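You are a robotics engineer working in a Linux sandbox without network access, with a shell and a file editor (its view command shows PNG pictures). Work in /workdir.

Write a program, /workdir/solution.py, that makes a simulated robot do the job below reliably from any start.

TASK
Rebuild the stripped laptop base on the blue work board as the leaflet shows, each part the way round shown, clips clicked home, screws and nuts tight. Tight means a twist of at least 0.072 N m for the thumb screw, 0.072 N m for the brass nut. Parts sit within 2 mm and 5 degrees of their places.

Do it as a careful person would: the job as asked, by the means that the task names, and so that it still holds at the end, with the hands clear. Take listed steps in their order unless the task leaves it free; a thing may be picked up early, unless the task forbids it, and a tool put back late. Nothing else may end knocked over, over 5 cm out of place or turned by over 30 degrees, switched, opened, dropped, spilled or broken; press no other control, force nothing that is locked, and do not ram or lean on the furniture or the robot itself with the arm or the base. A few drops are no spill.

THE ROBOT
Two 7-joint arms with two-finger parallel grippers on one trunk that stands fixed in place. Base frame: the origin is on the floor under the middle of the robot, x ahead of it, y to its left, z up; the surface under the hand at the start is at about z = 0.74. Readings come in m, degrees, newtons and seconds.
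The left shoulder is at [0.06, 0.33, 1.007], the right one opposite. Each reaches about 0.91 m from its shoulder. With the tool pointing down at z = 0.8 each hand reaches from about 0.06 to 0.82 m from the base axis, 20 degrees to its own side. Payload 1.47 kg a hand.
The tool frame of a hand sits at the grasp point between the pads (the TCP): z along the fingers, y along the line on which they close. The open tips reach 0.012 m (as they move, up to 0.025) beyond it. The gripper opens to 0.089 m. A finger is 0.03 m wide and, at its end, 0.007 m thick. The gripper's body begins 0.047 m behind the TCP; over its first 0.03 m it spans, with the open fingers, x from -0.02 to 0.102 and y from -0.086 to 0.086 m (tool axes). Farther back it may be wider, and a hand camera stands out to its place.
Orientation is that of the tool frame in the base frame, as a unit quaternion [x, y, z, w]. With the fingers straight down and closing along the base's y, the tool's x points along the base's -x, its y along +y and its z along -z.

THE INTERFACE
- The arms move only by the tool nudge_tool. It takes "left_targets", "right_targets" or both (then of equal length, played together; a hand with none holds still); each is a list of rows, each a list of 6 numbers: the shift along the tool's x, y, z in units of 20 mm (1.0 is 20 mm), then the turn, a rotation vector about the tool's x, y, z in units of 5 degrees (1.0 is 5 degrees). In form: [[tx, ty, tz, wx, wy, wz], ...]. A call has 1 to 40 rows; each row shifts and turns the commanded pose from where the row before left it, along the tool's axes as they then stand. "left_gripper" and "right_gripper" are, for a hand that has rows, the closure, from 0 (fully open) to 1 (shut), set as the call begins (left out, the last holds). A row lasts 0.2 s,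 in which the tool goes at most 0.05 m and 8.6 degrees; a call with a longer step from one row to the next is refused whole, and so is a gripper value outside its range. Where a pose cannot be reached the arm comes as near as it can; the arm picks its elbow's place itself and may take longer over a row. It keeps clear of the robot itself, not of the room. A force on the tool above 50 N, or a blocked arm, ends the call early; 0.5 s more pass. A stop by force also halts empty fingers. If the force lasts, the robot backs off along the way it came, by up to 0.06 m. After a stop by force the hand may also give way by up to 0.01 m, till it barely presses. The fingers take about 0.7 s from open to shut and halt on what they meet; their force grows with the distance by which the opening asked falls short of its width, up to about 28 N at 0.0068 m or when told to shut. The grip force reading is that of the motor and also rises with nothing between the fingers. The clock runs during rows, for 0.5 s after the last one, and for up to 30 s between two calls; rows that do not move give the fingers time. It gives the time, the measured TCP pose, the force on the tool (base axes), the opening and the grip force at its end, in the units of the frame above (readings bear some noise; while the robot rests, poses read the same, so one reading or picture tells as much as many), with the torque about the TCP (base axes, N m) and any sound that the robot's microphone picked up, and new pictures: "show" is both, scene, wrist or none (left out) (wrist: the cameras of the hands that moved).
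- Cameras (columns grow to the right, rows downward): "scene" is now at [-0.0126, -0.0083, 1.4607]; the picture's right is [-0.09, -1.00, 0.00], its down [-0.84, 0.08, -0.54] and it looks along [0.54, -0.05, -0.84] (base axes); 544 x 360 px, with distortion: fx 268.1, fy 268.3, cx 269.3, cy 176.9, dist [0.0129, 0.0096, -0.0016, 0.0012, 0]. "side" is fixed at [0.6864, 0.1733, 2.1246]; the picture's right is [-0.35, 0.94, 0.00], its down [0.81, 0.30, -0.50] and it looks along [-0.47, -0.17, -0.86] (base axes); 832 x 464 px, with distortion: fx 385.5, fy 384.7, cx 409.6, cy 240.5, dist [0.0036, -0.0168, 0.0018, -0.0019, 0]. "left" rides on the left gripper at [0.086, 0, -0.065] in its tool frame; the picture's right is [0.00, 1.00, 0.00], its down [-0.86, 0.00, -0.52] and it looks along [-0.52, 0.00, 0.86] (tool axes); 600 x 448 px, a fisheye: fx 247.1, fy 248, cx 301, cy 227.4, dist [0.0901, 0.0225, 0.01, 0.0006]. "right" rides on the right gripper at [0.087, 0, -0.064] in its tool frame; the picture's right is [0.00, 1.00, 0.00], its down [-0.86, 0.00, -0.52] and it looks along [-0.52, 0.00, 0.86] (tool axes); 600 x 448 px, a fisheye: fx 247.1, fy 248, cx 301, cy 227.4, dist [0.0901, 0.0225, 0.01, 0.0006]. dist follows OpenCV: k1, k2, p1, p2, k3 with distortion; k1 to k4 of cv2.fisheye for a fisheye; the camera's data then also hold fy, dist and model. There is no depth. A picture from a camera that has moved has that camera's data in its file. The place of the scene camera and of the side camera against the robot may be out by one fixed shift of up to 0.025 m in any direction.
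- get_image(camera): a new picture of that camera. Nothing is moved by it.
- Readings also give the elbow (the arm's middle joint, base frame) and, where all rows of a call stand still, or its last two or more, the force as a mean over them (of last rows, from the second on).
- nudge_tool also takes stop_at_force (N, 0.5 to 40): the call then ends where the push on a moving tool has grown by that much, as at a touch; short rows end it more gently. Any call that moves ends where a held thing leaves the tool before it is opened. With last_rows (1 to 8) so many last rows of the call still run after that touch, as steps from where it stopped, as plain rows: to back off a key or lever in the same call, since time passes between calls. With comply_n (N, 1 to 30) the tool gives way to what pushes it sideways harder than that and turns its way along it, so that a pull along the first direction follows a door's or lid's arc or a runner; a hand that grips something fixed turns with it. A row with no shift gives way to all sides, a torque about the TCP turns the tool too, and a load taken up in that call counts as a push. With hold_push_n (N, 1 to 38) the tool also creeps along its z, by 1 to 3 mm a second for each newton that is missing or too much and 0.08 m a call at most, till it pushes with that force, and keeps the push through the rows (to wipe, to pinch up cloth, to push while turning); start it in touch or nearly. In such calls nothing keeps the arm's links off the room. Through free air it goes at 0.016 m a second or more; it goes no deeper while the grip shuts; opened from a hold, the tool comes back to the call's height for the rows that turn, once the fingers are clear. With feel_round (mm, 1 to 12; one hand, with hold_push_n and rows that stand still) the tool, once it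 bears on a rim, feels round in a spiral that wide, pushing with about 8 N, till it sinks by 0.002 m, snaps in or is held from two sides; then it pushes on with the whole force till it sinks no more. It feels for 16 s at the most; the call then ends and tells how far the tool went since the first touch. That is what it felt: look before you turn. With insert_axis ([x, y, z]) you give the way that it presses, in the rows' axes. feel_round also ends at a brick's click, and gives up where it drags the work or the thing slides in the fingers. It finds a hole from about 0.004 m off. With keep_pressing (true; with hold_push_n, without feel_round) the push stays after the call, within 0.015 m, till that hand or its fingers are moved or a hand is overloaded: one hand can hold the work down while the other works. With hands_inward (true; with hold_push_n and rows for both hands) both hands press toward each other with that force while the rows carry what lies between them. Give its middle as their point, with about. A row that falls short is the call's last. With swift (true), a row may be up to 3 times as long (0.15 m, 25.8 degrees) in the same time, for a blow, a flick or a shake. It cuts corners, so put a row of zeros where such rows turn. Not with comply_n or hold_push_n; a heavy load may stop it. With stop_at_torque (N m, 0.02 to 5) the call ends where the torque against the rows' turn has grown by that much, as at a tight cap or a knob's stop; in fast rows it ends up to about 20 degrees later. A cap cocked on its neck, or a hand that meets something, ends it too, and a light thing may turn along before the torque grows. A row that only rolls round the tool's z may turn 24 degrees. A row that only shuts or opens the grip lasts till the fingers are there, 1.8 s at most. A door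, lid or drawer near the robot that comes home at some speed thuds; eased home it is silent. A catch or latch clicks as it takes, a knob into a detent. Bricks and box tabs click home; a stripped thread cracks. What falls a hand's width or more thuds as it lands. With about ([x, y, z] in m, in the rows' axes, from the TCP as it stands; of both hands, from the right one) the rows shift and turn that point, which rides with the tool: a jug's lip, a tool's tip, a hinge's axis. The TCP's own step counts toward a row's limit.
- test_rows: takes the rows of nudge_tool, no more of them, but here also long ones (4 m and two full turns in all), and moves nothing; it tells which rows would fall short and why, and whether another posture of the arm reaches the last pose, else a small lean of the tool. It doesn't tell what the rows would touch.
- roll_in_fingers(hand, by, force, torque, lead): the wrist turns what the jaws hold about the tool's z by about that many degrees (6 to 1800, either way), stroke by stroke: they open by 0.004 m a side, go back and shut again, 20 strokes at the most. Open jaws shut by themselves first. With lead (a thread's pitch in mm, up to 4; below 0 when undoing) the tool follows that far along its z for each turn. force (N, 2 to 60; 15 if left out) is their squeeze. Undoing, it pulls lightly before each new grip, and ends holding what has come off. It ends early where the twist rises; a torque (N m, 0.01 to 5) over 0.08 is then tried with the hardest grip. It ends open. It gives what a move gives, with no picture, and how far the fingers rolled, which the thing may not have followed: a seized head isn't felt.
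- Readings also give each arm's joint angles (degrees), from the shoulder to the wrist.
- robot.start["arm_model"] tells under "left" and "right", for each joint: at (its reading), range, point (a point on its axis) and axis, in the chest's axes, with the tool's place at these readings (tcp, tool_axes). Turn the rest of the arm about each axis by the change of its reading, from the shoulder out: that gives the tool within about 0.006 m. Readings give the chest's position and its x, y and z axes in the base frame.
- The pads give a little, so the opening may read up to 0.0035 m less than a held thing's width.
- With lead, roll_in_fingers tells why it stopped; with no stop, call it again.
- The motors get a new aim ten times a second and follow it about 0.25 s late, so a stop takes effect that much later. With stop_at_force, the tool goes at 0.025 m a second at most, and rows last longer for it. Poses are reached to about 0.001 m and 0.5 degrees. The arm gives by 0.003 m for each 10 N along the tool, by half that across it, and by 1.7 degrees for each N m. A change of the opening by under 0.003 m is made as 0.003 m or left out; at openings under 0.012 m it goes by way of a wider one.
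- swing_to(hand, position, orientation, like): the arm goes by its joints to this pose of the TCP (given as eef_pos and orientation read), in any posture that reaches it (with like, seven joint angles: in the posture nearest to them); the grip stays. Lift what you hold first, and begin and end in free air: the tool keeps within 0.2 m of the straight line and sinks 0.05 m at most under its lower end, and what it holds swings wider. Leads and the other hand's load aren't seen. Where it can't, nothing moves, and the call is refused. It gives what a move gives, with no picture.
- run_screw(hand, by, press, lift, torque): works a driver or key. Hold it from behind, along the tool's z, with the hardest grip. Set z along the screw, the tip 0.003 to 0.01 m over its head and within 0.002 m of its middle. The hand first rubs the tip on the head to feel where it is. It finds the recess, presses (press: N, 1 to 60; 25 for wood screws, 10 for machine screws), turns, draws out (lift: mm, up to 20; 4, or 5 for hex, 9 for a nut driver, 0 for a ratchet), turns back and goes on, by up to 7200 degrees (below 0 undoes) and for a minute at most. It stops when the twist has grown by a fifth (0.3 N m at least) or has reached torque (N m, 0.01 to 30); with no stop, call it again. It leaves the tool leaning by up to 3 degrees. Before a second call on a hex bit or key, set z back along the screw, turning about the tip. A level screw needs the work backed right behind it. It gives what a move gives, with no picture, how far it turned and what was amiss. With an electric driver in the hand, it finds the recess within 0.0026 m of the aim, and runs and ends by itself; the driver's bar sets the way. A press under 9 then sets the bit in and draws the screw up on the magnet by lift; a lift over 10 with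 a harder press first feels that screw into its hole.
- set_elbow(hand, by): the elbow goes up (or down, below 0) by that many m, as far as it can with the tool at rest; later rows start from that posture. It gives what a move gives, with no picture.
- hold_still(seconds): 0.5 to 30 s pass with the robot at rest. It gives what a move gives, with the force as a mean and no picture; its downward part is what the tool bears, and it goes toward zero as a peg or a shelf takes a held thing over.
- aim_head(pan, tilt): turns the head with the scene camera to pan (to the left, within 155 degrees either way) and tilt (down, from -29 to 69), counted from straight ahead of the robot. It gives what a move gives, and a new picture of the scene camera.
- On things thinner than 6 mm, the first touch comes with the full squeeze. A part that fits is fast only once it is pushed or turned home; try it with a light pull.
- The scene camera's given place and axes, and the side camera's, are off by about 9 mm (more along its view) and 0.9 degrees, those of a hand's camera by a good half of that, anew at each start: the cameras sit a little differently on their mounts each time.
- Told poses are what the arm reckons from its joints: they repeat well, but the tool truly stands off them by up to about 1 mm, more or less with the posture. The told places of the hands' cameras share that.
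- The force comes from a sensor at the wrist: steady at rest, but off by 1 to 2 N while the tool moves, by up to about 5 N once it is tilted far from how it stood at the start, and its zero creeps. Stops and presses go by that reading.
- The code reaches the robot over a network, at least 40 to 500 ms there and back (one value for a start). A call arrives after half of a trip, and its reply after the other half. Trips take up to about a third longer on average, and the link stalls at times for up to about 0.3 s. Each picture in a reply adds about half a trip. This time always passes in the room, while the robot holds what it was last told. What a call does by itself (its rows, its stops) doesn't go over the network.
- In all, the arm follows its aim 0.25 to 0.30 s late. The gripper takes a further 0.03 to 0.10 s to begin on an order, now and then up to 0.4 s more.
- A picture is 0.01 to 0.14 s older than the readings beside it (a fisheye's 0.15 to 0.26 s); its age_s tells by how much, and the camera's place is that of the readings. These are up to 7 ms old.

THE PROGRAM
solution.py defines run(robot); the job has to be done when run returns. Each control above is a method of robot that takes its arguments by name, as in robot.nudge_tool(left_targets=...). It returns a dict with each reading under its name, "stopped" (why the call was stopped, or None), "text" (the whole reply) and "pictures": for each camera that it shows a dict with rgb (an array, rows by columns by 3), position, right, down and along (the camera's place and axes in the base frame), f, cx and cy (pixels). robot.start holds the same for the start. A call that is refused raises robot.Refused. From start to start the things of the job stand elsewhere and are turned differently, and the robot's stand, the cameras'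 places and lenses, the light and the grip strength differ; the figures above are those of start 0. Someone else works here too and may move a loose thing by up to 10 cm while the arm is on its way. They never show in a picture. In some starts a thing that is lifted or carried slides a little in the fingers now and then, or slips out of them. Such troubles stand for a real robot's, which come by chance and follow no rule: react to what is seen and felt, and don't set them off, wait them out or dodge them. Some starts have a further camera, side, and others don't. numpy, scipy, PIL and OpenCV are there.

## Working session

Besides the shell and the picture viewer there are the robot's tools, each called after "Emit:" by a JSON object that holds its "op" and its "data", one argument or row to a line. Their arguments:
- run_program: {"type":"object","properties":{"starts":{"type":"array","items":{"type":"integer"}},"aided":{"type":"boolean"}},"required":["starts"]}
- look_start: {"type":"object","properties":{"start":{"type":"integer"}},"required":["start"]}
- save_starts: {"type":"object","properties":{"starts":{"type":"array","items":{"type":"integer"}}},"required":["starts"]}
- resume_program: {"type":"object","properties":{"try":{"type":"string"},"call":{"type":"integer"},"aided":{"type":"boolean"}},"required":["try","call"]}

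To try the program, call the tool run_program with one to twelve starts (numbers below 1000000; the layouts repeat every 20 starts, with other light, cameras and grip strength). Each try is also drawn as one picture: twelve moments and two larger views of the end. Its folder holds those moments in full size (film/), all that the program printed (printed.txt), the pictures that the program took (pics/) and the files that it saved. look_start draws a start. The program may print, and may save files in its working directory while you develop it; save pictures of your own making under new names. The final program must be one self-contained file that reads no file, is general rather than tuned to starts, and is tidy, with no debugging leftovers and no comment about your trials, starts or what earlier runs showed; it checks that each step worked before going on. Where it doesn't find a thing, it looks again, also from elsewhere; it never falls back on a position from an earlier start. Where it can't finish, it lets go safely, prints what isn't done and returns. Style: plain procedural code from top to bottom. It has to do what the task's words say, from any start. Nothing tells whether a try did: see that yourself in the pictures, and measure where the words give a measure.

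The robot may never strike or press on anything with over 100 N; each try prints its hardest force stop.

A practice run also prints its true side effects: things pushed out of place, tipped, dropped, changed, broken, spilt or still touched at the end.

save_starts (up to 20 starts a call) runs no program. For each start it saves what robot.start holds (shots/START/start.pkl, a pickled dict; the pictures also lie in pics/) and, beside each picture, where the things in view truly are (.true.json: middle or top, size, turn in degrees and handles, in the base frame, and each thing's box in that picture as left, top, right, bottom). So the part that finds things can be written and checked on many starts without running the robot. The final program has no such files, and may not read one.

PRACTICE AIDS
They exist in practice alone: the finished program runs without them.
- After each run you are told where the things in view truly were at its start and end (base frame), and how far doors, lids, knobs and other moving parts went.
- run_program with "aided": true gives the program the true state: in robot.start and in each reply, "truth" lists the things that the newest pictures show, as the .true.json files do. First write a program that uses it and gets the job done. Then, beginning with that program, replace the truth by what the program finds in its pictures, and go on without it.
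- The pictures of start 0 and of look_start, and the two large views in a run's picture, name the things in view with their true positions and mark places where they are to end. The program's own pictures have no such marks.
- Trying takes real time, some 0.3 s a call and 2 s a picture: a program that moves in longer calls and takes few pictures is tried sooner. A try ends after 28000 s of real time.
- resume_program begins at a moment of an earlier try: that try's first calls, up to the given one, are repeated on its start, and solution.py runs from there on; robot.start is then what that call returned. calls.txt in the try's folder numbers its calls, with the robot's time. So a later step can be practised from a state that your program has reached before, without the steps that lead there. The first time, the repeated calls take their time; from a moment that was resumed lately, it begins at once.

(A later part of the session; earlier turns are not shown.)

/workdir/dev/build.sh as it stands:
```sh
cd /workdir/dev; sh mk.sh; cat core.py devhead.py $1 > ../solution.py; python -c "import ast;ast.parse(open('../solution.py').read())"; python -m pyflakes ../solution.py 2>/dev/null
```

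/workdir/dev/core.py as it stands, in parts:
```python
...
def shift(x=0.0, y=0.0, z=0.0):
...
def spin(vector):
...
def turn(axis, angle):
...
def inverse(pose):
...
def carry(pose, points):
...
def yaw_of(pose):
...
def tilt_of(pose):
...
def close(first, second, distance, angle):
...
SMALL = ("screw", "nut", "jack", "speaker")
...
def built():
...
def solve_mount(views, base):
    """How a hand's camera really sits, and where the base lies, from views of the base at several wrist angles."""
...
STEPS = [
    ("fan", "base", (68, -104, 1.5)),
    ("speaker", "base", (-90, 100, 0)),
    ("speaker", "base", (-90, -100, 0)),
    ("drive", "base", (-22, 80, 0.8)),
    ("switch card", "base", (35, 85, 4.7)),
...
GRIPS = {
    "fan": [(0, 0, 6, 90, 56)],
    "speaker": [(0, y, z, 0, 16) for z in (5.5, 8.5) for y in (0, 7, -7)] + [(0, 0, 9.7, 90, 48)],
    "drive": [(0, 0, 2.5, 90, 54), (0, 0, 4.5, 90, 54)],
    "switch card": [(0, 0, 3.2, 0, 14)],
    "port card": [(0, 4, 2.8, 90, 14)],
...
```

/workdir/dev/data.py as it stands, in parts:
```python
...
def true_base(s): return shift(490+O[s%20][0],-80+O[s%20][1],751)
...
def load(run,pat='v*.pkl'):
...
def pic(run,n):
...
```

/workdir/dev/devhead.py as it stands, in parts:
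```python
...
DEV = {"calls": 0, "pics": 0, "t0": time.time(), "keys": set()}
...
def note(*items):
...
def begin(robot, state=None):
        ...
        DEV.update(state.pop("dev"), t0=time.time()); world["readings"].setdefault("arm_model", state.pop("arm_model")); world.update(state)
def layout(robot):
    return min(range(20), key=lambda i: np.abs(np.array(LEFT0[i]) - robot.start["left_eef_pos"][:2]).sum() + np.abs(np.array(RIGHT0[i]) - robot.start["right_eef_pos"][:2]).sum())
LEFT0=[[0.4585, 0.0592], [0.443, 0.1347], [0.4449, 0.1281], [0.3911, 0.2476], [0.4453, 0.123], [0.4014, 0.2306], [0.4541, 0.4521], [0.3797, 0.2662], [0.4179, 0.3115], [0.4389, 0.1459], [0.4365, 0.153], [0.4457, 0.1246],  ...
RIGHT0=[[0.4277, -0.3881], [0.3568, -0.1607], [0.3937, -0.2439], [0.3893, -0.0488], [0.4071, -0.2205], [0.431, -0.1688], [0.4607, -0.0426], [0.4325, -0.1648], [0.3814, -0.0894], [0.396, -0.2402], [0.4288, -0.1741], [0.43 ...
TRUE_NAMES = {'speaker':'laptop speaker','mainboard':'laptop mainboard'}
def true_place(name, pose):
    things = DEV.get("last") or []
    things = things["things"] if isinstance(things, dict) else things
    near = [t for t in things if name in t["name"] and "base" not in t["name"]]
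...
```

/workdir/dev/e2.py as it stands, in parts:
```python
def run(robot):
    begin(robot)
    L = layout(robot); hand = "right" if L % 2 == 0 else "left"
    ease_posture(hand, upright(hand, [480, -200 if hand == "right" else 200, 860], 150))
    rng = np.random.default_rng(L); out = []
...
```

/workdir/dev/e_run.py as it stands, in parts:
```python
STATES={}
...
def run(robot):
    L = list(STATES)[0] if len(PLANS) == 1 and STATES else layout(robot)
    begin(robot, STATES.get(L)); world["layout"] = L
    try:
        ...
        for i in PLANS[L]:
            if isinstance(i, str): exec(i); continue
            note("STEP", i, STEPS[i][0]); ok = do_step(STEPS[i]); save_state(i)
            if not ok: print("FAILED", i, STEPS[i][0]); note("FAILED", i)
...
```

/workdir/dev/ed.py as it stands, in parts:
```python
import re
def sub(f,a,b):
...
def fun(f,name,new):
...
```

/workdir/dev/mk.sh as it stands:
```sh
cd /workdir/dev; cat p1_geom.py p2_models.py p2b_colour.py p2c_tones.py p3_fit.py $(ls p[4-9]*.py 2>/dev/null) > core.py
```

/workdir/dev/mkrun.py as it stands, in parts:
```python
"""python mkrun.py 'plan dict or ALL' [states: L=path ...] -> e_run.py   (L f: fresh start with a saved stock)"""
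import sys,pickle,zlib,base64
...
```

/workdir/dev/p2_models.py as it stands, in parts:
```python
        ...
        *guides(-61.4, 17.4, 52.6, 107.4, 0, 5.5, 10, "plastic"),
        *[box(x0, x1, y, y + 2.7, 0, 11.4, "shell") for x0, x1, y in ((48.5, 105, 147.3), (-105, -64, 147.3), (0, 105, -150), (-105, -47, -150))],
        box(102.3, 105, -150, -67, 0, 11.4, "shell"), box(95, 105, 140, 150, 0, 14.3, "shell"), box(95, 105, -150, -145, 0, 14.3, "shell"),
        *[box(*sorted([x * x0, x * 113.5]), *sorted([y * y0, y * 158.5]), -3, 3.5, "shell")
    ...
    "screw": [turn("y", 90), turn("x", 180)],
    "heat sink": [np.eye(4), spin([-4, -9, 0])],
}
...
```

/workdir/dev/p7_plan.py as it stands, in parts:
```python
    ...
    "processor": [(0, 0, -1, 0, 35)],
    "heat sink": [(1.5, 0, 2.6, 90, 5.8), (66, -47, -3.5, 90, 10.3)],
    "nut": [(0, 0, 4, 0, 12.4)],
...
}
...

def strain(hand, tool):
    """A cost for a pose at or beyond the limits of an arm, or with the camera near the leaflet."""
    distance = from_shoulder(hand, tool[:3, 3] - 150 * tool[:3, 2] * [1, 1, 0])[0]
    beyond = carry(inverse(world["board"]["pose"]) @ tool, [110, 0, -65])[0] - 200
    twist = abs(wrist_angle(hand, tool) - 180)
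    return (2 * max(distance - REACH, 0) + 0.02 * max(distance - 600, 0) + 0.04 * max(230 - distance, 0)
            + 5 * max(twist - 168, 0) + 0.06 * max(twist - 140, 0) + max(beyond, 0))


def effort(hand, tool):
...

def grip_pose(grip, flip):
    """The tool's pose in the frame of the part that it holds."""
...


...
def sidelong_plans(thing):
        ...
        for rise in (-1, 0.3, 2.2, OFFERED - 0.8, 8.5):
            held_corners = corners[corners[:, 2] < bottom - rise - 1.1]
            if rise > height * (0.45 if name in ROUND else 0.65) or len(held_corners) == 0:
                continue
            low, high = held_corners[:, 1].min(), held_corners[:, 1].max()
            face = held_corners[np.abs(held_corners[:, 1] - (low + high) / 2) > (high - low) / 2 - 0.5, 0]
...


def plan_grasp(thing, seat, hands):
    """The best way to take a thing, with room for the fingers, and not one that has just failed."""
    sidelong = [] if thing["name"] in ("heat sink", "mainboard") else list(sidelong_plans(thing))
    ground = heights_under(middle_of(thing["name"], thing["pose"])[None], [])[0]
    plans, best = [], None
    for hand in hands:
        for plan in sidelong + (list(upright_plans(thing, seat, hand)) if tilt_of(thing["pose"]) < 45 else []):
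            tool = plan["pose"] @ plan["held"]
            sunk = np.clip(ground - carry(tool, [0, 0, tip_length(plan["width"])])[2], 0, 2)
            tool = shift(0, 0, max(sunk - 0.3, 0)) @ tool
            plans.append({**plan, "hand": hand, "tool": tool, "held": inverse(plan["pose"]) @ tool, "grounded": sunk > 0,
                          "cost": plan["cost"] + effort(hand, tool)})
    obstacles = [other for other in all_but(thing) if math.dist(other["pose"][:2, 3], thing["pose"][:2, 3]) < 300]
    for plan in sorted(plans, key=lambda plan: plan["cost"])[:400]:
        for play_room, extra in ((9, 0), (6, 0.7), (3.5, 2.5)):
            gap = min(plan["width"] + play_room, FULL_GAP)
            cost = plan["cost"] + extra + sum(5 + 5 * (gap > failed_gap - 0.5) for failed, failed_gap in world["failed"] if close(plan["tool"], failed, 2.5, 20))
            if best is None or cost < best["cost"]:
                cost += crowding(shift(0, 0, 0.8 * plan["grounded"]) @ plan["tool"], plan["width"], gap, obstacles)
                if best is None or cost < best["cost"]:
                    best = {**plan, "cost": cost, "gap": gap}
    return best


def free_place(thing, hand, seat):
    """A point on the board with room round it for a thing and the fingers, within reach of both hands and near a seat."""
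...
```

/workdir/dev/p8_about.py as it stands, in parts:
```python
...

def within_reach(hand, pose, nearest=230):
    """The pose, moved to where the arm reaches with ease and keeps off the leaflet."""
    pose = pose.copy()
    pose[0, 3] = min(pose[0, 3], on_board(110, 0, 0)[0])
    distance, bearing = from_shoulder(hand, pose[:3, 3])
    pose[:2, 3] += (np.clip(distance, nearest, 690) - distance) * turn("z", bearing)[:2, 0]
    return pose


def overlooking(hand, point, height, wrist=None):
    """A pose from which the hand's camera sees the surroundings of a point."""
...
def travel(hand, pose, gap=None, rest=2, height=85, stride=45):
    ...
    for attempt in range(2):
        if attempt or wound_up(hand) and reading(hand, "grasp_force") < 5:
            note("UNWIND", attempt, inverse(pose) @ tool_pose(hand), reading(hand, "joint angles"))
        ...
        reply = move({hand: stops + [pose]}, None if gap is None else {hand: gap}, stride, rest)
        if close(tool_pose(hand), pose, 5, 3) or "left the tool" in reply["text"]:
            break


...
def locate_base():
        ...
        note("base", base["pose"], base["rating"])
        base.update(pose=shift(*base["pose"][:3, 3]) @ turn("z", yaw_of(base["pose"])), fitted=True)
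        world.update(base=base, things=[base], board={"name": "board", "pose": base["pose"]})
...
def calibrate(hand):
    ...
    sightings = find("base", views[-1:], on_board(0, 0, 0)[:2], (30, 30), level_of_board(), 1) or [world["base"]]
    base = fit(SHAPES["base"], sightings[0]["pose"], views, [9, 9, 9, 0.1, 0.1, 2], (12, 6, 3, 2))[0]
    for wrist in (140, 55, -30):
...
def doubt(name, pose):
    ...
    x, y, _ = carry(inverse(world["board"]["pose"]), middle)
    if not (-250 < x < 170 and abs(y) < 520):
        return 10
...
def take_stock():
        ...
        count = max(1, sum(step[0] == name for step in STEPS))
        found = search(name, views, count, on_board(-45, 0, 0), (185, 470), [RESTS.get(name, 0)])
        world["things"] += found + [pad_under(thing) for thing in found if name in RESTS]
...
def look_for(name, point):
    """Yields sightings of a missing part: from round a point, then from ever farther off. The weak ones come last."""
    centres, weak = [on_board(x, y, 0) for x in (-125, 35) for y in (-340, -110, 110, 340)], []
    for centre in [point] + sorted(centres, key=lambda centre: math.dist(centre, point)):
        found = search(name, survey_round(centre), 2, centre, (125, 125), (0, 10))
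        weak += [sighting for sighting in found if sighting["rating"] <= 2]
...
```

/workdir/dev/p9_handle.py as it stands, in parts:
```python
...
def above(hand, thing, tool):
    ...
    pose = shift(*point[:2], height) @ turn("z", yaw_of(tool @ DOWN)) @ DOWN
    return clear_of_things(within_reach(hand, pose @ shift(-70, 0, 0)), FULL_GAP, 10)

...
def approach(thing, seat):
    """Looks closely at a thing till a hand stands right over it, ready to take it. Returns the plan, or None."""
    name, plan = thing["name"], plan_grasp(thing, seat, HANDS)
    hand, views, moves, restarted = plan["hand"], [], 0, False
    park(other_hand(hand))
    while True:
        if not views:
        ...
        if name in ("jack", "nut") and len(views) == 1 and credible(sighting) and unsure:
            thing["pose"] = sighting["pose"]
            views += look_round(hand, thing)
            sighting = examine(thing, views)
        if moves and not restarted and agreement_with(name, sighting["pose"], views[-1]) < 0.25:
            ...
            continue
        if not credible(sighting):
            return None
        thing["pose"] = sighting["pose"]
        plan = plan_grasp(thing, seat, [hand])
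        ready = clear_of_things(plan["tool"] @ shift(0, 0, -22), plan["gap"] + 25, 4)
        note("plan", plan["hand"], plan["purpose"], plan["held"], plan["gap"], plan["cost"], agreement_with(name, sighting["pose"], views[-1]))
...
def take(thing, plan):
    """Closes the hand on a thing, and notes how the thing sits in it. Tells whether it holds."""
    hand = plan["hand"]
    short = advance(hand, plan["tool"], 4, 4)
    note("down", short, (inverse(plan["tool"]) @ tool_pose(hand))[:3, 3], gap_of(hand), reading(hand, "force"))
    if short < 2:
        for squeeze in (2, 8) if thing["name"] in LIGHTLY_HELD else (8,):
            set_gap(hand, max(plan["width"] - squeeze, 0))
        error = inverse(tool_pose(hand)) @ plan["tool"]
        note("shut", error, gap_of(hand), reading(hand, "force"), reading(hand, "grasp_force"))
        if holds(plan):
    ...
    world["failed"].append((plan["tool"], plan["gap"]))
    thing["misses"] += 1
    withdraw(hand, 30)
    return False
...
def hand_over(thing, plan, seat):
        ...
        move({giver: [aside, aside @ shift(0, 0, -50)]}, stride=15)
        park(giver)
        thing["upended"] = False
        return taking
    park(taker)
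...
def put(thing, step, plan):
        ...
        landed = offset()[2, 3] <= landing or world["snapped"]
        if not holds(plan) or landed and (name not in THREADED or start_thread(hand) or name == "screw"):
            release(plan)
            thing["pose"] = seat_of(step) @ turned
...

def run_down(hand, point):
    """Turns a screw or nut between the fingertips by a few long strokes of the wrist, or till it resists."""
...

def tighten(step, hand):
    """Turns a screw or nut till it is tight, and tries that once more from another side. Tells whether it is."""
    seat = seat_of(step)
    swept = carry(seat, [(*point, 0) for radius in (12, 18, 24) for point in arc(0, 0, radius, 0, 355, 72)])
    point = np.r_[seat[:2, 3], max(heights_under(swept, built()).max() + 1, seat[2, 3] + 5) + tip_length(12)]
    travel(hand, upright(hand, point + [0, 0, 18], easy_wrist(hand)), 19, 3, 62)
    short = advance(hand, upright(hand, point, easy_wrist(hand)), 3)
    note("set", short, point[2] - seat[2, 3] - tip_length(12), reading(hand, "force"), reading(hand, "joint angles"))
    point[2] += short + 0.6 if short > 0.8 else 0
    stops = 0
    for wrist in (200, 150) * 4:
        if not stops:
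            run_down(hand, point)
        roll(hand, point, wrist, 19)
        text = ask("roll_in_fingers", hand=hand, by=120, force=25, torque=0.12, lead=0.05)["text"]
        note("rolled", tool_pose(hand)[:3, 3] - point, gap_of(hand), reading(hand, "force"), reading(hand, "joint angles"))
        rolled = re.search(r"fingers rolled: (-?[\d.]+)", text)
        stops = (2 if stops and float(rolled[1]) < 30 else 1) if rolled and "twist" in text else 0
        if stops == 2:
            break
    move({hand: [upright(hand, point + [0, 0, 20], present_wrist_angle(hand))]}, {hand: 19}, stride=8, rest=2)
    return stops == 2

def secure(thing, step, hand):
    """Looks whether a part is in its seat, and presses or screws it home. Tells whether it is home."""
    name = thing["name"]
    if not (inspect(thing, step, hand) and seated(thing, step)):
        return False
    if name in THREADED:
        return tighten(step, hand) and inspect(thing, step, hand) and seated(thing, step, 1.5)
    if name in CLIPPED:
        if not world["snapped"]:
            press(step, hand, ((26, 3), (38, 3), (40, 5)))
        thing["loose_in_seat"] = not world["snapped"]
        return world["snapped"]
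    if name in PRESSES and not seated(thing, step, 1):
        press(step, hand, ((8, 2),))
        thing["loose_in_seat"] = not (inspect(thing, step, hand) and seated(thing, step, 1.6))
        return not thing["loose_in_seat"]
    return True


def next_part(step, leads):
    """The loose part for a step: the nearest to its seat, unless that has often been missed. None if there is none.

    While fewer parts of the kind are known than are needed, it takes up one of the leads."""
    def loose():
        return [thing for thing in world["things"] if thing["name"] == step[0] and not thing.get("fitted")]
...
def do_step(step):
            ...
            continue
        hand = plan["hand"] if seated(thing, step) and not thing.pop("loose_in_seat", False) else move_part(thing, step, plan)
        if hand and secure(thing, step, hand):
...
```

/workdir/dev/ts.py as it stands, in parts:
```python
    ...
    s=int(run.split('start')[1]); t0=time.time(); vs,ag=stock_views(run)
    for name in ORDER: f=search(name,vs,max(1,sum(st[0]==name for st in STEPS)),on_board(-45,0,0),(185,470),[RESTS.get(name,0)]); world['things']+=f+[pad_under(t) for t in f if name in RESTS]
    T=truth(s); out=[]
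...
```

View /tmp/a.png

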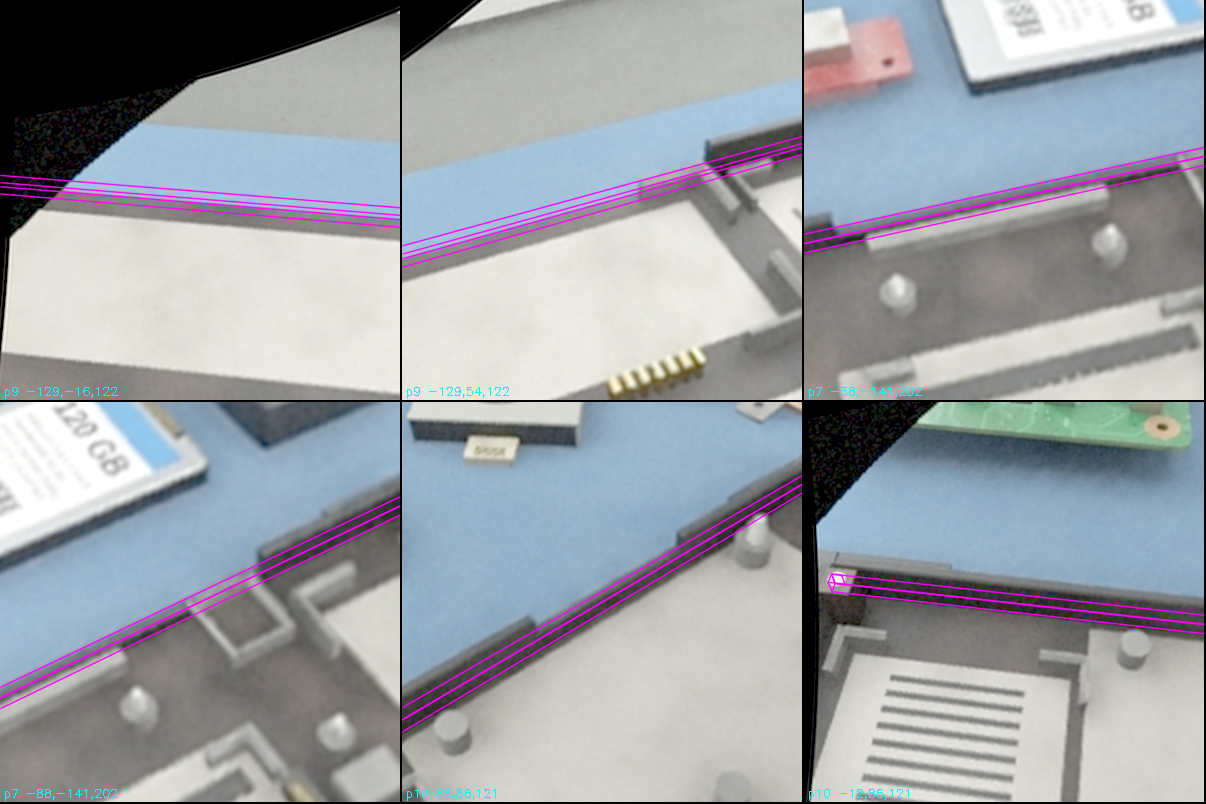

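```bash
cd /workdir/dev; mkdir -p old/c7; cp p*.py old/c7/; cat > t.py <<'E'
from ed import *
f='p2_models.py'
sub(f,'''        *[box(x0, x1, y, y + 2.7, 0, 11.4, "shell") for x0, x1, y in ((48.5, 105, 147.3), (-105, -64, 147.3), (0, 105, -150), (-105, -47, -150))],
''','''        *[box(x0, x1, 147.3, 150, 0, top, "shell") for x0, x1, top in ((-105, -64, 11.4), (-64, 27, 4), (48.5, 105, 11.4))],
        *[box(x0, x1, -150, -147.3, 0, top, "shell") for x0, x1, top in ((-105, -47, 11.4), (-47, 0, 7), (0, 105, 11.4))],
        box(-105, -102.3, -147.3, 147.3, 0, 4, "shell"),
''')
sub(f,'"heat sink": [np.eye(4), spin([-4, -9, 0])],','"heat sink": [np.eye(4), spin([-4, -9, 0]), spin([-7, -16, 0])],')

f='p4_robot.py'
fun(f,'wound_up','''
def flipped(hand):
    """Whether the tool points down with the wrist turned over, which leaves it little room to turn."""
    return tilt_of(tool_pose(hand) @ DOWN) < 10 and abs(reading(hand, "joint angles")[4]) > 75


def wound_up(hand):
    """Whether an empty hand points down with the shoulder's joints turned far against each other, near their ends."""
    joints = reading(hand, "joint angles")
    return tilt_of(tool_pose(hand) @ DOWN) < 10 and reading(hand, "grasp_force") < 5 and max(abs(joints[0] - 10), abs(joints[2])) > 100
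''')

f='p7_plan.py'
sub(f,'"heat sink": [(1.5, 0, 2.6, 90, 5.8), (66, -47, -3.5, 90, 10.3)],','"heat sink": [(1.5, 0, 2, 90, 5.8)],')
fun(f,'strain','''
def strain(hand, tool):
    """A cost for a pose at or beyond the limits of an arm, near the other arm's shoulder, or with the camera near the leaflet."""
    distance, across = (from_shoulder(whose, tool[:3, 3] - 150 * tool[:3, 2] * [1, 1, 0])[0] for whose in (hand, other_hand(hand)))
    beyond = carry(inverse(world["board"]["pose"]) @ tool, [110, 0, -65])[0] - 200
    twist = abs(wrist_angle(hand, tool) - 180)
    return (2 * max(distance - REACH, 0) + 0.02 * max(distance - 600, 0) + 0.04 * max(230 - distance, 0) + 0.15 * max(220 - across, 0)
            + 5 * max(twist - 168, 0) + 0.06 * max(twist - 140, 0) + max(beyond, 0))
''')
sub(f,'''def grip_pose(grip, flip):''','''def setbacks(tool, gap):
    """A cost for a grip that is like those that have failed."""
    cost = 0
    for failed, failed_gap in world["failed"]:
        distance = math.dist(tool[:3, 3], failed[:3, 3])
        if distance < 13 and abs(tool[:3, 1] @ failed[:3, 1]) > 0.93:
            cost += 10 if distance < 2.5 and gap > failed_gap - 0.5 else 7
    return cost


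def grip_pose(grip, flip):''')
sub(f,'''            held_corners = corners[corners[:, 2] < bottom - rise - 1.1]
            if rise > height * (0.45 if name in ROUND else 0.65) or len(held_corners) == 0:
                continue
''','''            held_corners, met_corners = (corners[corners[:, 2] < bottom - rise - over] for over in (1.1, -0.3))
            if rise > height * (0.45 if name in ROUND else 0.65) or np.ptp(met_corners[:, 1]) > np.ptp(held_corners[:, 1]) + 0.8:
                continue
''')
fun(f,'plan_grasp','''
def plan_grasp(thing, seat, hands):
    """The best way to take a thing, with room for the fingers, or None."""
    name, plans, best = thing["name"], [], None
    sidelong = [] if name in ("heat sink", "mainboard") else list(sidelong_plans(thing))
    ground = heights_under(middle_of(name, thing["pose"])[None], [])[0]
    for hand in hands:
        onward = min(strain(other_hand(hand), upright(other_hand(hand), seat[:3, 3], 180)), 40) * (name in THREADED)
        for plan in sidelong + (list(upright_plans(thing, seat, hand)) if tilt_of(thing["pose"]) < 45 else []):
            tool = plan["pose"] @ plan["held"]
            sunk = np.clip(ground - carry(tool, [0, 0, tip_length(plan["width"])])[2], 0, 2)
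            tool = shift(0, 0, max(sunk - 0.3, 0)) @ tool
            plans.append({**plan, "hand": hand, "tool": tool, "held": inverse(plan["pose"]) @ tool, "grounded": sunk > 0,
                          "cost": plan["cost"] + effort(hand, tool) + onward * (plan["purpose"] == "hand over")})
    obstacles = [other for other in all_but(thing) if math.dist(other["pose"][:2, 3], thing["pose"][:2, 3]) < 300]
    for plan in sorted(plans, key=lambda plan: plan["cost"])[:400]:
        for play_room, extra in ((9, 0), (6, 0.7), (3.5, 2.5)):
            gap = min(plan["width"] + play_room, FULL_GAP)
            cost = plan["cost"] + extra + setbacks(plan["tool"], gap)
            if best is None or cost < best["cost"]:
                cost += crowding(shift(0, 0, 0.8 * plan["grounded"]) @ plan["tool"], plan["width"], gap, obstacles)
                if best is None or cost < best["cost"]:
                    best = {**plan, "cost": cost, "gap": gap}
    return best
''')

f='p8_about.py'
fun(f,'within_reach','''
def within_reach(hand, pose, nearest=230):
    """The pose, moved to where the arm reaches with ease and keeps off the leaflet and the other arm's shoulder."""
    pose = pose.copy()
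    pose[0, 3] = min(pose[0, 3], on_board(110, 0, 0)[0])
    for whose, least, most in ((other_hand(hand), 200, np.inf), (hand, nearest, 690)):
        distance, bearing = from_shoulder(whose, pose[:3, 3])
        pose[:2, 3] += (np.clip(distance, least, most) - distance) * turn("z", bearing)[:2, 0]
    return pose
''')
sub(f,'if attempt or wound_up(hand) and reading(hand, "grasp_force") < 5:','if attempt or wound_up(hand) or flipped(hand):')
sub(f,'if close(tool_pose(hand), pose, 5, 3) or "left the tool"','if close(tool_pose(hand), pose, 5, 3) and not flipped(hand) or "left the tool"')
sub(f,'-250 < x < 170 and abs(y) < 520','-238 < x < 170 and abs(y) < 550')
sub(f,'(185, 470), [RESTS','(190, 510), [RESTS')
sub(f,'for y in (-340, -110, 110, 340)]','for y in (-375, -125, 125, 375)]')
sub(f,'centre, (125, 125), (0, 10))','centre, (125, 140), (0, 10))')

f='p9_handle.py'
sub(f,'''    name, plan = thing["name"], plan_grasp(thing, seat, HANDS)
    hand, views''','''    name, plan = thing["name"], plan_grasp(thing, seat, HANDS)
    if plan is None:
        return None
    hand, views''')
sub(f,'''        if not credible(sighting):
            return None
        thing["pose"] = sighting["pose"]
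        plan = plan_grasp(thing, seat, [hand])
''','''        plan = plan_grasp(thing | sighting, seat, [hand]) if False else None
''') if False else None
sub(f,'''        thing["pose"] = sighting["pose"]
        plan = plan_grasp(thing, seat, [hand])
''','''        thing.update(sighting)
        plan = plan_grasp(thing, seat, [hand])
        if plan is None:
            return None
''')
sub(f,'''    """Closes the hand on a thing, and notes how the thing sits in it. Tells whether it holds."""
    hand = plan["hand"]
    short = advance(hand, plan["tool"], 4, 4)
''','''    """Closes the hand on a thing, and notes how the thing sits in it. Tells whether it holds.

    The heat sink's pipe is low, so the fingertips first feel for the plate beside it."""
    hand, beyond = plan["hand"], 4 * (thing["name"] == "heat sink")
    short = advance(hand, plan["tool"] @ shift(0, 0, beyond), 4, 4) - beyond
    if beyond and short < 3.5:
        note("felt plate", short)
        plan["tool"], short = plan["tool"] @ shift(0, 0, -short), 0
''')
sub(f,'''    thing["misses"] += 1
    withdraw(hand, 30)''','''    thing["misses"] += 0.5 if thing["rating"] > 3 else 1
    withdraw(hand, 30)''')
sub(f,'''        thing["misses"] += 1
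        release(plan)''','''        thing.update(misses=thing["misses"] + 1, fast=True)
        release(plan)''')
sub(f,'''        park(giver)
        thing["upended"] = False''','''        park(giver)
        unwind(taker)
        thing["upended"] = False''')
sub(f,'''        if not holds(plan) or landed and (name not in THREADED or start_thread(hand) or name == "screw"):
''','''        thing["fast"] = name in THREADED and landed and holds(plan) and start_thread(hand)
        if not holds(plan) or landed and (name != "nut" or thing["fast"]):
''')
fun(f,'run_down','''
def run_down(hand, point, strokes):
    """Turns a screw or nut between the fingertips by long strokes of the wrist, till it resists. Returns how far."""
    turned = 0
    for _ in range(strokes):
        roll(hand, point, 310, 19)
        reply = roll(hand, point, 50, 10, stop_at_torque=0.1)
        note("stroke", present_wrist_angle(hand), tool_pose(hand)[:3, 3] - point, gap_of(hand), reading(hand, "force"), reading(hand, "moment"))
        turned += 310 - present_wrist_angle(hand)
        if reply["stopped"] or gap_of(hand) < 10.6:
            break
    return turned


def set_round_head(step, hand):
    """Sets the fingertips round a screw or nut, as low as they can turn over the things beside it. Returns the tool's point."""
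    seat = seat_of(step)
    swept = carry(seat, [(*point, 0) for radius in (12, 18, 24) for point in arc(0, 0, radius, 0, 355, 72)])
    point = np.r_[seat[:2, 3], max(heights_under(swept, built()).max(), seat[2, 3] + 4) + tip_length(12)]
    travel(hand, upright(hand, point + [0, 0, 18], easy_wrist(hand)), 19, 3, 62)
    touched = move({hand: [upright(hand, point - [0, 0, 2], easy_wrist(hand))]}, stride=2, stop_at_force=3)["stopped"]
    note("set", touched, tool_pose(hand)[2, 3] - point[2], point[2] - seat[2, 3] - tip_length(12), reading(hand, "force"), reading(hand, "joint angles"))
    point[2] = max(tool_pose(hand)[2, 3] + 0.8, point[2] + 0.2) if touched else point[2] + 1
    return point
''')
fun(f,'tighten','''
def tighten(step, hand):
    """Turns a screw or nut till it is tight, and tries that once more from another side. Tells whether it is.

    If it resists too soon, the fingertips may have caught on something beside it, and they go a little higher."""
    point, turned, stops, doubts = set_round_head(step, hand), 0, 0, 2
    for wrist in (200, 150) * 5:
        if not stops:
            turned += run_down(hand, point, 8 if turned < 700 else 2)
        roll(hand, point, wrist, 19)
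        text = ask("roll_in_fingers", hand=hand, by=120, force=25, torque=0.12, lead=0.05)["text"]
        note("rolled", turned, tool_pose(hand)[:3, 3] - point, gap_of(hand), reading(hand, "force"), reading(hand, "joint angles"))
        rolled = re.search(r"fingers rolled: (-?[\\d.]+)", text)
        stops = (2 if stops and float(rolled[1]) < 30 else 1) if rolled and "twist" in text else 0
        if stops and turned < 700 and doubts:
            point[2], stops, doubts = point[2] + 0.4, 0, doubts - 1
        if stops == 2:
            break
    move({hand: [upright(hand, point + [0, 0, 20], present_wrist_angle(hand))]}, {hand: 19}, stride=8, rest=2)
    return stops == 2
''')
fun(f,'secure','''
def secure(thing, step, hand):
    """Looks whether a part is in its seat, and presses or screws it home. Tells whether it is home."""
    name, fast = thing["name"], thing.pop("fast", False)
    if not (fast and name in THREADED or inspect(thing, step, hand) and seated(thing, step)):
        return False
    if name in THREADED:
        return tighten(step, hand)
    if name in CLIPPED:
        if not world["snapped"]:
            press(step, hand, ((26, 3), (38, 2), (40, 4)))
        thing["loose_in_seat"] = not (world["snapped"] or fast and seated(thing, step, 1))
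    elif name in PRESSES and not seated(thing, step, 1):
        press(step, hand, ((8, 2),))
        thing["loose_in_seat"] = not (inspect(thing, step, hand) and seated(thing, step, 1.6))
    return not thing.get("loose_in_seat")


def in_seat(thing, step):
    """Whether a part that is found at its seat needs no more than pressing or screwing home."""
    loose = thing.pop("loose_in_seat", False)
    thing["fast"] = thing.get("fast") and math.dist(thing["pose"][:2, 3], seat_of(step)[:2, 3]) < 5
    return thing["fast"] or seated(thing, step) and not loose
''')
sub(f,'''if seated(thing, step) and not thing.pop("loose_in_seat", False) else move_part''','''if in_seat(thing, step) else move_part''')
E
python t.py; sh mk.sh; cat > t.py <<'E'
from data import *
core.note=lambda *a:None
# calibration with the new walls
for run in ('013_start100','013_start101','013_start103','013_start105','013_start108','013_start114'):
    s=int(run.split('start')[1])
    st=pickle.load(open(f'/workdir/runs/{run}/state_stock.pkl','rb')); out=[]
    for h,ns in (('left',range(1,6)),('right',range(6,11))):
        world.clear(); world.update(rays={},mounts=dict(st['mounts']),board=st['board'],base=st['base'],things=[st['base']])
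        vs=[pic(run,n) for n in ns]
        m,b,ag=solve_mount(vs,st['base']['pose'])
        out.append(f"{h} dm {(m-st['mounts'][h])[:3,3]} base {(b-true_base(s))[:3,3]} {yaw_of(b):.2f} ag {ag:.2f}")
    print(run,'old',(st['base']['pose']-true_base(s))[:3,3],' | '.join(out))
E
python t.py; grep -h " mount " ../runs/013_start10[0135]/log.txt | sed -E 's/ +/ /g'
```

```text
013_start100 old [-0.21 -0.37 -0.42] left dm [-0.24  0.1   0.52] base [ 0.39 -0.02 -0.43] -0.06 ag 0.73 | right dm [0.13 0.04 0.05] base [-0.2  -0.33 -0.42] -0.04 ag 0.71
013_start101 old [-0.15  0.56  0.06] left dm [-1.41  0.42  0.46] base [0.11 0.42 0.05] 0.20 ag 0.67 | right dm [0.08 0.13 0.09] base [-0.12  0.58  0.06] -0.03 ag 0.72
013_start103 old [0.02 0.29 0.3 ] left dm [ 0.08 -0.09 -0.85] base [-0.6  -0.62  0.3 ] 0.11 ag 0.73 | right dm [-0.03 -0.05 -0.08] base [0.02 0.29 0.3 ] 0.28 ag 0.71
013_start105 old [-0.11  0.21 -0.35] left dm [0.02 0.06 0.1 ] base [-0.86  0.88 -0.35] 0.21 ag 0.66 | right dm [ 0.01  0.05 -0.03] base [-0.09  0.19 -0.35] 0.12 ag 0.71
013_start108 old [ 0.97 -1.04 -0.42] left dm [ 0.13 -0.02 -0.76] base [-1.05  0.53 -0.41] 0.14 ag 0.64 | right dm [-0.06  0.01 -0.06] base [ 0.93 -1.07 -0.42] -0.23 ag 0.68
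013_start114 old [ 0.18 -0.35 -0.27] left dm [ 0.16 -0.12  0.18] base [-0.03  0.03 -0.27] 0.10 ag 0.65 | right dm [0.02 0.1  0.05] base [ 0.16 -0.32 -0.27] 0.01 ag 0.72
 12 p005 24.5 mount left [ 81.43 -1.74 -64.51] [[490.3 -79.97 753.04] r[ 0. -0.2 -0.1]] 0.72
 24 p010 56.0 mount right [ 89.21 -0.66 -64.58] [[489.79 -80.37 746.21] r[0. 0.4 0. ]] 0.68
 12 p005 22.9 mount left [ 87.94 0.54 -62.75] [[440.46 20.43 759.07] r[ 0.3 -1.6 0. ]] 0.47
 24 p010 50.8 mount right [ 89.62 1. -64.04] [[439.85 20.56 746.15] r[ 0.2 0.2 -0. ]] 0.71
 12 p005 27.1 mount left [ 84.78 3.26 -65.13] [[589.36 119.4 752.81] r[-0.1 -0. 0.1]] 0.70
 24 p010 57.3 mount right [ 84.65 2.59 -62.72] [[590.02 120.29 756.55] r[ 0. -0.1 0.3]] 0.69
 12 p005 21.3 mount left [ 82.45 5.55 -64.75] [[539.17 70.81 750.18] r[0. 0.2 0.2]] 0.65
 24 p010 48.0 mount right [ 77.8 6.88 -63.8 ] [[539.89 70.21 751.94] r[-0.1 0.2 0.1]] 0.71
```

```bash
cd /workdir/dev; cat > t.py <<'E'
from ed import *
import json,glob
sub('p8_about.py','''    base = fit(SHAPES["base"], sightings[0]["pose"], views,''','''    base = fit(SHAPES["base"], laid_flat("base", sightings[0]["pose"]), views,''')
sub('p8_about.py','''base.update(pose=shift(*base["pose"][:3, 3]) @ turn("z", yaw_of(base["pose"])), fitted=True)''','''base.update(pose=laid_flat("base", base["pose"]), fitted=True)''')
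T={}
for L in range(20):
    pts=set()
    for f in glob.glob(f'/workdir/shots/{L}/pics/*.true.json'):
        for t in json.load(open(f))['things']: pts.add(tuple(round(1000*x) for x in t['centre'][:2]))
    T[L]=sorted(pts)
s=open('devhead.py').read()
i=s.index('def layout(robot)'); j=s.index('TRUE_NAMES')
s=s[:i]+'''def layout(robot):
    things = robot.start.get("truth") or []
    things = things["things"] if isinstance(things, dict) else things
    seen = [np.array(t["centre"][:2]) * 1000 for t in things]
    costs = [sum(min(30, min(math.dist(p, q) for q in SPOTS[L])) for p in seen) for L in range(20)]
    note("LAYOUT", int(np.argmin(costs)), np.sort(costs)[:3], len(seen))
    return int(np.argmin(costs))
SPOTS='''+repr(T).replace(' ','')+'''
_bring = bring
def bring(thing, plan, pose):
    rng = DEV.setdefault("rng", np.random.default_rng(int(abs(thing["pose"][0, 3]) * 1000)))
    if thing.get("drops") or rng.random() >= DEV.get("p", 0): return _bring(thing, plan, pose)
    hand = plan["hand"]; now = aim_of(hand); thing["drops"] = 1
    depth = now[2, 3] - corners_of(SHAPES[thing["name"]], tool_pose(hand) @ plan["grip"])[:, 2].min()
    way = (pose - now)[:3, 3] * [1, 1, 0]
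    mid = shift(*(now[:3, 3] + rng.uniform(0.5, 1.1) * way)[:2], level_of_board() + 40 + max(depth, 25)) @ turn("z", yaw_of(now @ DOWN)) @ DOWN
    if not _bring(thing, plan, mid): return False
    move({hand: [shift(*20 * unit(way)) @ mid]}, {hand: min(plan["width"] + 12, FULL_GAP)}, stride=10, rest=2)
    note("DROPPED", thing["name"], (inverse(world["base"]["pose"]) @ tool_pose(hand))[:3, 3])
    return still_held(thing, plan)
'''+s[j:]
open('devhead.py','w').write(s)
s=open('mkrun.py').read()
s=s.replace('''    L = list(STATES)[0] if len(PLANS) == 1 and STATES else layout(robot)
    begin(robot, STATES.get(L)); world["layout"] = L''','''    begin(robot)
    L = list(STATES)[0] if len(PLANS) == 1 and STATES else layout(robot)
    begin(robot, STATES.get(L)); world["layout"] = L''')
s=s.replace('''            if isinstance(i, str): exec(i); continue''','''            if isinstance(i, str): exec(i); continue
            if isinstance(i, float): DEV["p"] = i; continue''')
open('mkrun.py','w').write(s)
E
python t.py; python mkrun.py '{2:[1,2,7,9,8],16:[7,9,8],0:[7,9,8],12:[7,10,11,12,13],9:[6,7,10,11,12,13],8:[6,7,10,11,16,17,1.0,14,15,18],4:[1.0,0,1,2,3,4,5,6],15:[1.0,6,5,4,3,1,2,0],14:[1.0,7,10,11,14,16,17,18],5:[7,1.0,17,16,14,10,11,18],3:[7,10,11,1.0,16,17,12,13],13:[7,1.0,9,8]}' 3600; sh build.sh e_run.py; python lint.py ../solution.py; python ts.py 013_start108 013_start114 013_start100 2>&1 | cut -c1-300; sed -i 's/(185,470)/(190,510)/' ts.py;  python ts.py 013_start108 013_start114 013_start100 013_start103 013_start112 2>&1 | cut -c1-300
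```

```text
unused globals: ['TRUE_NAMES']
013_start108 (3.3, 'battery') 49s board [-0.2  0.  -0.4] 0.17 0.5 | sp 3.9 e2 t1/0, sp 3.8 e2 t12/13, nu 6.1 e1 t2/0, nu 5.6 e1 t1/0, ja 3.8 e1 t3/0, sc 5.1 e1 t90/90, sc 4.3 e1 t90/90 MISS ['heat sink', 'heat sink']
013_start114 (1.9, 'screw') 46s board [ 0.3 -0.4 -0.3] 0.07 0.68 | sp 4.7 e0 t1/0, sp 4.5 e1 t1/0, nu 6.4 e1 t1/0, nu 5.9 e1 t3/0, ja 3.3 e1 t3/0, sc 3.0 e5 t175/90, sc 1.9 e1 t93/90 MISS []
013_start100 (2.0, 'pad') 41s board [ 0.2 -0.1 -0.4] -0.0 0.63 | sp 4.8 e0 t1/0, sp 4.5 e1 t1/0, nu 5.8 e2 t6/0, nu 5.7 e1 t1/0, ja 4.8 e0 t0/0, sc 5.4 e2 t89/90, sc 4.8 e1 t92/90 MISS []
013_start108 (3.3, 'battery') 53s board [-0.2  0.  -0.4] 0.17 0.5 | sp 3.9 e2 t1/0, sp 3.8 e2 t12/13, nu 6.1 e1 t2/0, nu 5.6 e1 t1/0, ja 3.8 e1 t3/0, sc 5.1 e1 t90/90, sc 4.3 e1 t90/90 MISS []
013_start114 (1.9, 'screw') 47s board [ 0.3 -0.4 -0.3] 0.07 0.68 | sp 4.7 e0 t1/0, sp 4.5 e1 t1/0, nu 6.4 e1 t1/0, nu 5.9 e1 t3/0, ja 3.3 e1 t3/0, sc 3.0 e5 t175/90, sc 1.9 e1 t93/90 MISS []
013_start100 (2.0, 'pad') 43s board [ 0.2 -0.1 -0.4] -0.0 0.63 | sp 4.9 e0 t0/0, sp 4.5 e1 t1/0, nu 5.8 e2 t6/0, nu 5.7 e1 t1/0, ja 4.8 e0 t0/0, sc 5.4 e2 t89/90, sc 4.8 e1 t92/90 MISS []
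013_start103 (3.7, 'battery') 48s board [-0.3 -1.6  0.3] 0.0 0.56 | sp 5.3 e1 t0/0, sp 5.3 e1 t1/0, nu 5.4 e0 t1/0, nu 5.0 e1 t3/0, ja 4.6 e1 t0/0, sc 6.1 e3 t91/90, sc 5.8 e3 t88/90 MISS []
013_start112 (0.9, 'screw') 44s board [-0.1  0.5 -1. ] -0.01 0.56 | sp 5.0 e0 t1/0, sp 4.5 e0 t0/0, nu 5.5 e1 t3/0, nu 5.1 e3 t3/180, ja 4.4 e0 t1/0, sc 4.4 e1 t90/90, sc 0.9 e342 t90/90 MISS ['screw']
```

```bash
cd /workdir/dev; cat > t.py <<'E'
from data import *
core.note=lambda *a:None
for run in ('013_start109','013_start102','013_start101'):
    st=pickle.load(open(f'/workdir/runs/{run}/state_stock.pkl','rb')); world.clear(); world.update(st); world['failed']=[]
    world['readings']={'arm_model':st['arm_model']}
    for h,sd in (('left',1),('right',-1)): world['readings'].update({f'{h}_joint angles':[0,0,0,130,0,50,0],f'{h}_eef_pos':[0.4,0.52*sd,0.9],f'{h}_orientation':[1,0,0,0]})
    mb=[t for t in world['things'] if t['name']=='mainboard'][0]
    for t in world['things']:
        if t['name'] in GRIPS:
            step=[s for s in STEPS if s[0]==t['name']][-1]
            seat=world['base']['pose']@(shift(*step[2]) if step[1]=='base' else shift(-18,-58,7)@shift(*step[2]))
            t0=time.time(); p=plan_grasp(t,seat,HANDS)
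            if t['name'] in SMALL+('heat sink',): print(run[-3:],t['name'],t['pose'][:2,3].round(),round(tilt_of(t['pose'])),p['hand'],p['purpose'],round(p['width'],1),round(p['gap'],1),round(p['cost'],1),len(list(sidelong_plans(t))),round(time.time()-t0,1))
            else: list(sidelong_plans(t))
E
python t.py
```

```text
109 heat sink [ 418. -255.] 2 right put 5.8 14.8 0.6 0 0.0
109 speaker [485. 412.] 26 left put 16 25 0.2 162 0.0
109 speaker [393. 209.] 1 left put 48 57 4.8 162 0.2
109 nut [ 403. -443.] 4 right put 12.4 21.4 0.1 336 0.1
109 nut [ 322. -429.] 89 right hand over 12.7 21.7 3.3 148 0.0
109 jack [322. 343.] 90 left move 13.0 22.0 28.3 185 0.1
109 screw [370. 250.] 91 right hand over 12.4 21.4 3.1 148 0.0
109 screw [384. 322.] 90 left move 14.8 23.8 28.0 148 0.1
102 speaker [412. 365.] 1 left put 16 25 0.9 162 0.0
102 speaker [631. 424.] 81 left hand over 70.0 79.0 1.2 165 0.0
102 nut [ 413. -204.] 2 right put 12.4 21.4 0.1 336 0.1
102 nut [ 468. -459.] 1 right put 12.4 21.4 0.2 336 0.1
102 jack [424. 209.] 3 left put 16 25 1.2 144 0.0
102 screw [531. 360.] 89 left hand over 12.4 21.4 2.7 148 0.0
102 screw [578. 375.] 87 left hand over 12.4 21.4 0.2 148 0.0
101 heat sink [ 318. -204.] 1 right put 5.8 14.8 0.7 0 0.0
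101 speaker [387. 307.] 1 left put 16 25 1.1 162 0.0
101 speaker [269. 430.] 1 left put 16 25 0.4 162 0.0
101 nut [ 322. -433.] 1 right move 12.6 21.6 29.5 336 0.7
101 nut [ 270. -175.] 3 right put 12.4 21.4 0.0 336 0.1
101 jack [248. 181.] 1 right put 16 25 1.6 144 0.0
101 screw [473. 425.] 85 left hand over 12.4 21.4 1.7 148 0.0
101 screw [244. 298.] 85 left hand over 12.4 21.4 3.7 148 0.0
```

```bash
cd /workdir/dev; grep "found" ../runs/013_start102/log.txt | head -24 | sed -E 's/ +/ /g' | cut -c1-120; python ts.py 013_start102 013_start101 013_start104 013_start105 013_start109 013_start113 013_start115 2>&1 | cut -c1-300
```

```text
 44 p022 79.1 found mainboard [[ 657.91 -319.99 761.48] r[ 0. 0.1 -0. ]] 3.63
 44 p022 79.1 found battery [[691.76 259.87 748.09] r[0.4 1.3 0.2]] 3.65
 44 p022 79.1 found drive [[610.46 184.88 747.72] r[ 1.7 -0.2 0. ]] 4.94
 44 p022 79.1 found fan [[ 423.86 -393.89 748.11] r[-0. 0.9 37.7]] 2.69
 44 p022 79.1 found foam [[452.2 264.95 747.53] r[ 1.9 0.1 179.9]] 4.43
 44 p022 79.1 found memory [[435.29 -14. 754.52] r[-0.3 -2.8 -0.2]] 5.29
 44 p022 79.1 found memory [[434.93 88.17 755.79] r[-0.4 1.3 -0.2]] 4.85
 44 p022 79.1 found port card [[525.17 174.79 756.79] r[-0.6 0.8 0.1]] 5.02
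 44 p022 79.1 found switch card [[518.17 314.93 756.04] r[-1. -0.1 -0.3]] 5.39
 44 p022 79.1 found processor [[ 435. -102.17 756.11] r[ 1.3 -0.3 0.1]] 5.89
 44 p022 79.1 found radio card [[ 434.78 -168.04 756.96] r[-0.4 0.8 -0.2]] 3.88
 44 p022 79.1 found cell [[442.13 169.65 757.69] r[ 10.4 11.8 156.8]] 5.84
 44 p022 79.1 found speaker [[412.44 364.64 747.16] r[ 1.1 0.5 -112.4]] 4.53
 44 p022 79.1 found speaker [[631.32 423.77 754.02] r[ 58.9 66.8 -75.6]] 2.07
 44 p022 79.1 found nut [[ 413.14 -203.67 748.68] r[ 0.1 -2.3 -99.6]] 5.28
 44 p022 79.1 found nut [[ 468.03 -458.62 747.82] r[-1.2 0. 6.5]] 4.78
 44 p022 79.1 found jack [[423.53 209.23 748.4 ] r[ 0.7 -2.9 28.1]] 5.08
 44 p022 79.1 found sticker [[403.66 351.26 747.45] r[ -2.4 -0.7 179.7]] 3.08
 44 p022 79.1 found screw [[531. 360.37 754.46] r[ 20.3 87.1 -20.4]] 6.28
 44 p022 79.1 found screw [[578.02 375.22 754.56] r[-117.5 11.9 124.6]] 5.98
013_start102 (2.1, 'speaker') 54s board [ 0.3  0.8 -0.5] -0.05 0.56 | sp 4.5 e1 t1/0, sp 2.1 e14 t81/90, nu 5.3 e1 t2/0, nu 4.8 e1 t1/0, ja 5.1 e1 t3/0, sc 6.3 e2 t89/90, sc 6.0 e1 t87/90 MISS ['speaker']
013_start101 (2.1, 'pad') 45s board [0.8 0.2 0.1] 0.0 0.57 | sp 4.9 e1 t1/0, sp 4.7 e2 t1/0, nu 6.1 e1 t1/0, nu 5.8 e1 t3/0, ja 4.5 e0 t1/0, sc 5.0 e2 t85/90, sc 2.5 e2 t85/90 MISS []
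013_start104 (3.4, 'pad') 48s board [-0.1 -1.9  0.8] 0.0 0.4 | sp 4.5 e1 t1/0, sp 4.1 e1 t1/0, nu 4.6 e1 t3/0, nu 4.4 e1 t1/0, ja 5.7 e2 t91/90, sc 5.6 e1 t90/90, sc 5.6 e1 t89/90 MISS []
013_start105 (3.5, 'battery') 49s board [-0.5  0.5 -0.4] 0.11 0.63 | sp 4.6 e1 t1/0, sp 4.2 e1 t17/19, nu 5.9 e0 t1/0, nu 5.6 e1 t2/0, ja 4.1 e1 t87/90, sc 6.2 e1 t90/90, sc 4.9 e1 t91/90 MISS []
013_start109 (2.1, 'pad') 47s board [ 1.   0.5 -0.9] -0.06 0.52 | sp 4.6 e1 t26/27, sp 4.1 e1 t1/0, nu 5.5 e1 t4/0, nu 5.2 e2 t89/90, ja 4.5 e1 t90/90, sc 6.3 e2 t91/90, sc 6.1 e1 t90/90 MISS []
013_start113 (1.8, 'pad') 45s board [ 0.8  0.9 -0.7] -0.03 0.48 | sp 4.5 e1 t1/0, sp 3.9 e1 t0/0, nu 5.5 e1 t2/0, nu 5.4 e1 t2/0, ja 4.8 e0 t0/0, sc 5.8 e2 t88/90, sc 2.7 e3 t93/90 MISS []
013_start115 (1.3, 'speaker') 52s board [-0.4  0.3 -0.5] -0.0 0.61 | sp 4.8 e0 t1/0, sp 1.3 e9 t87/90, nu 5.8 e1 t1/0, nu 5.5 e1 t0/0, ja 4.1 e1 t0/0, sc 6.3 e3 t87/90, sc 2.0 e7 t92/90 MISS []
```

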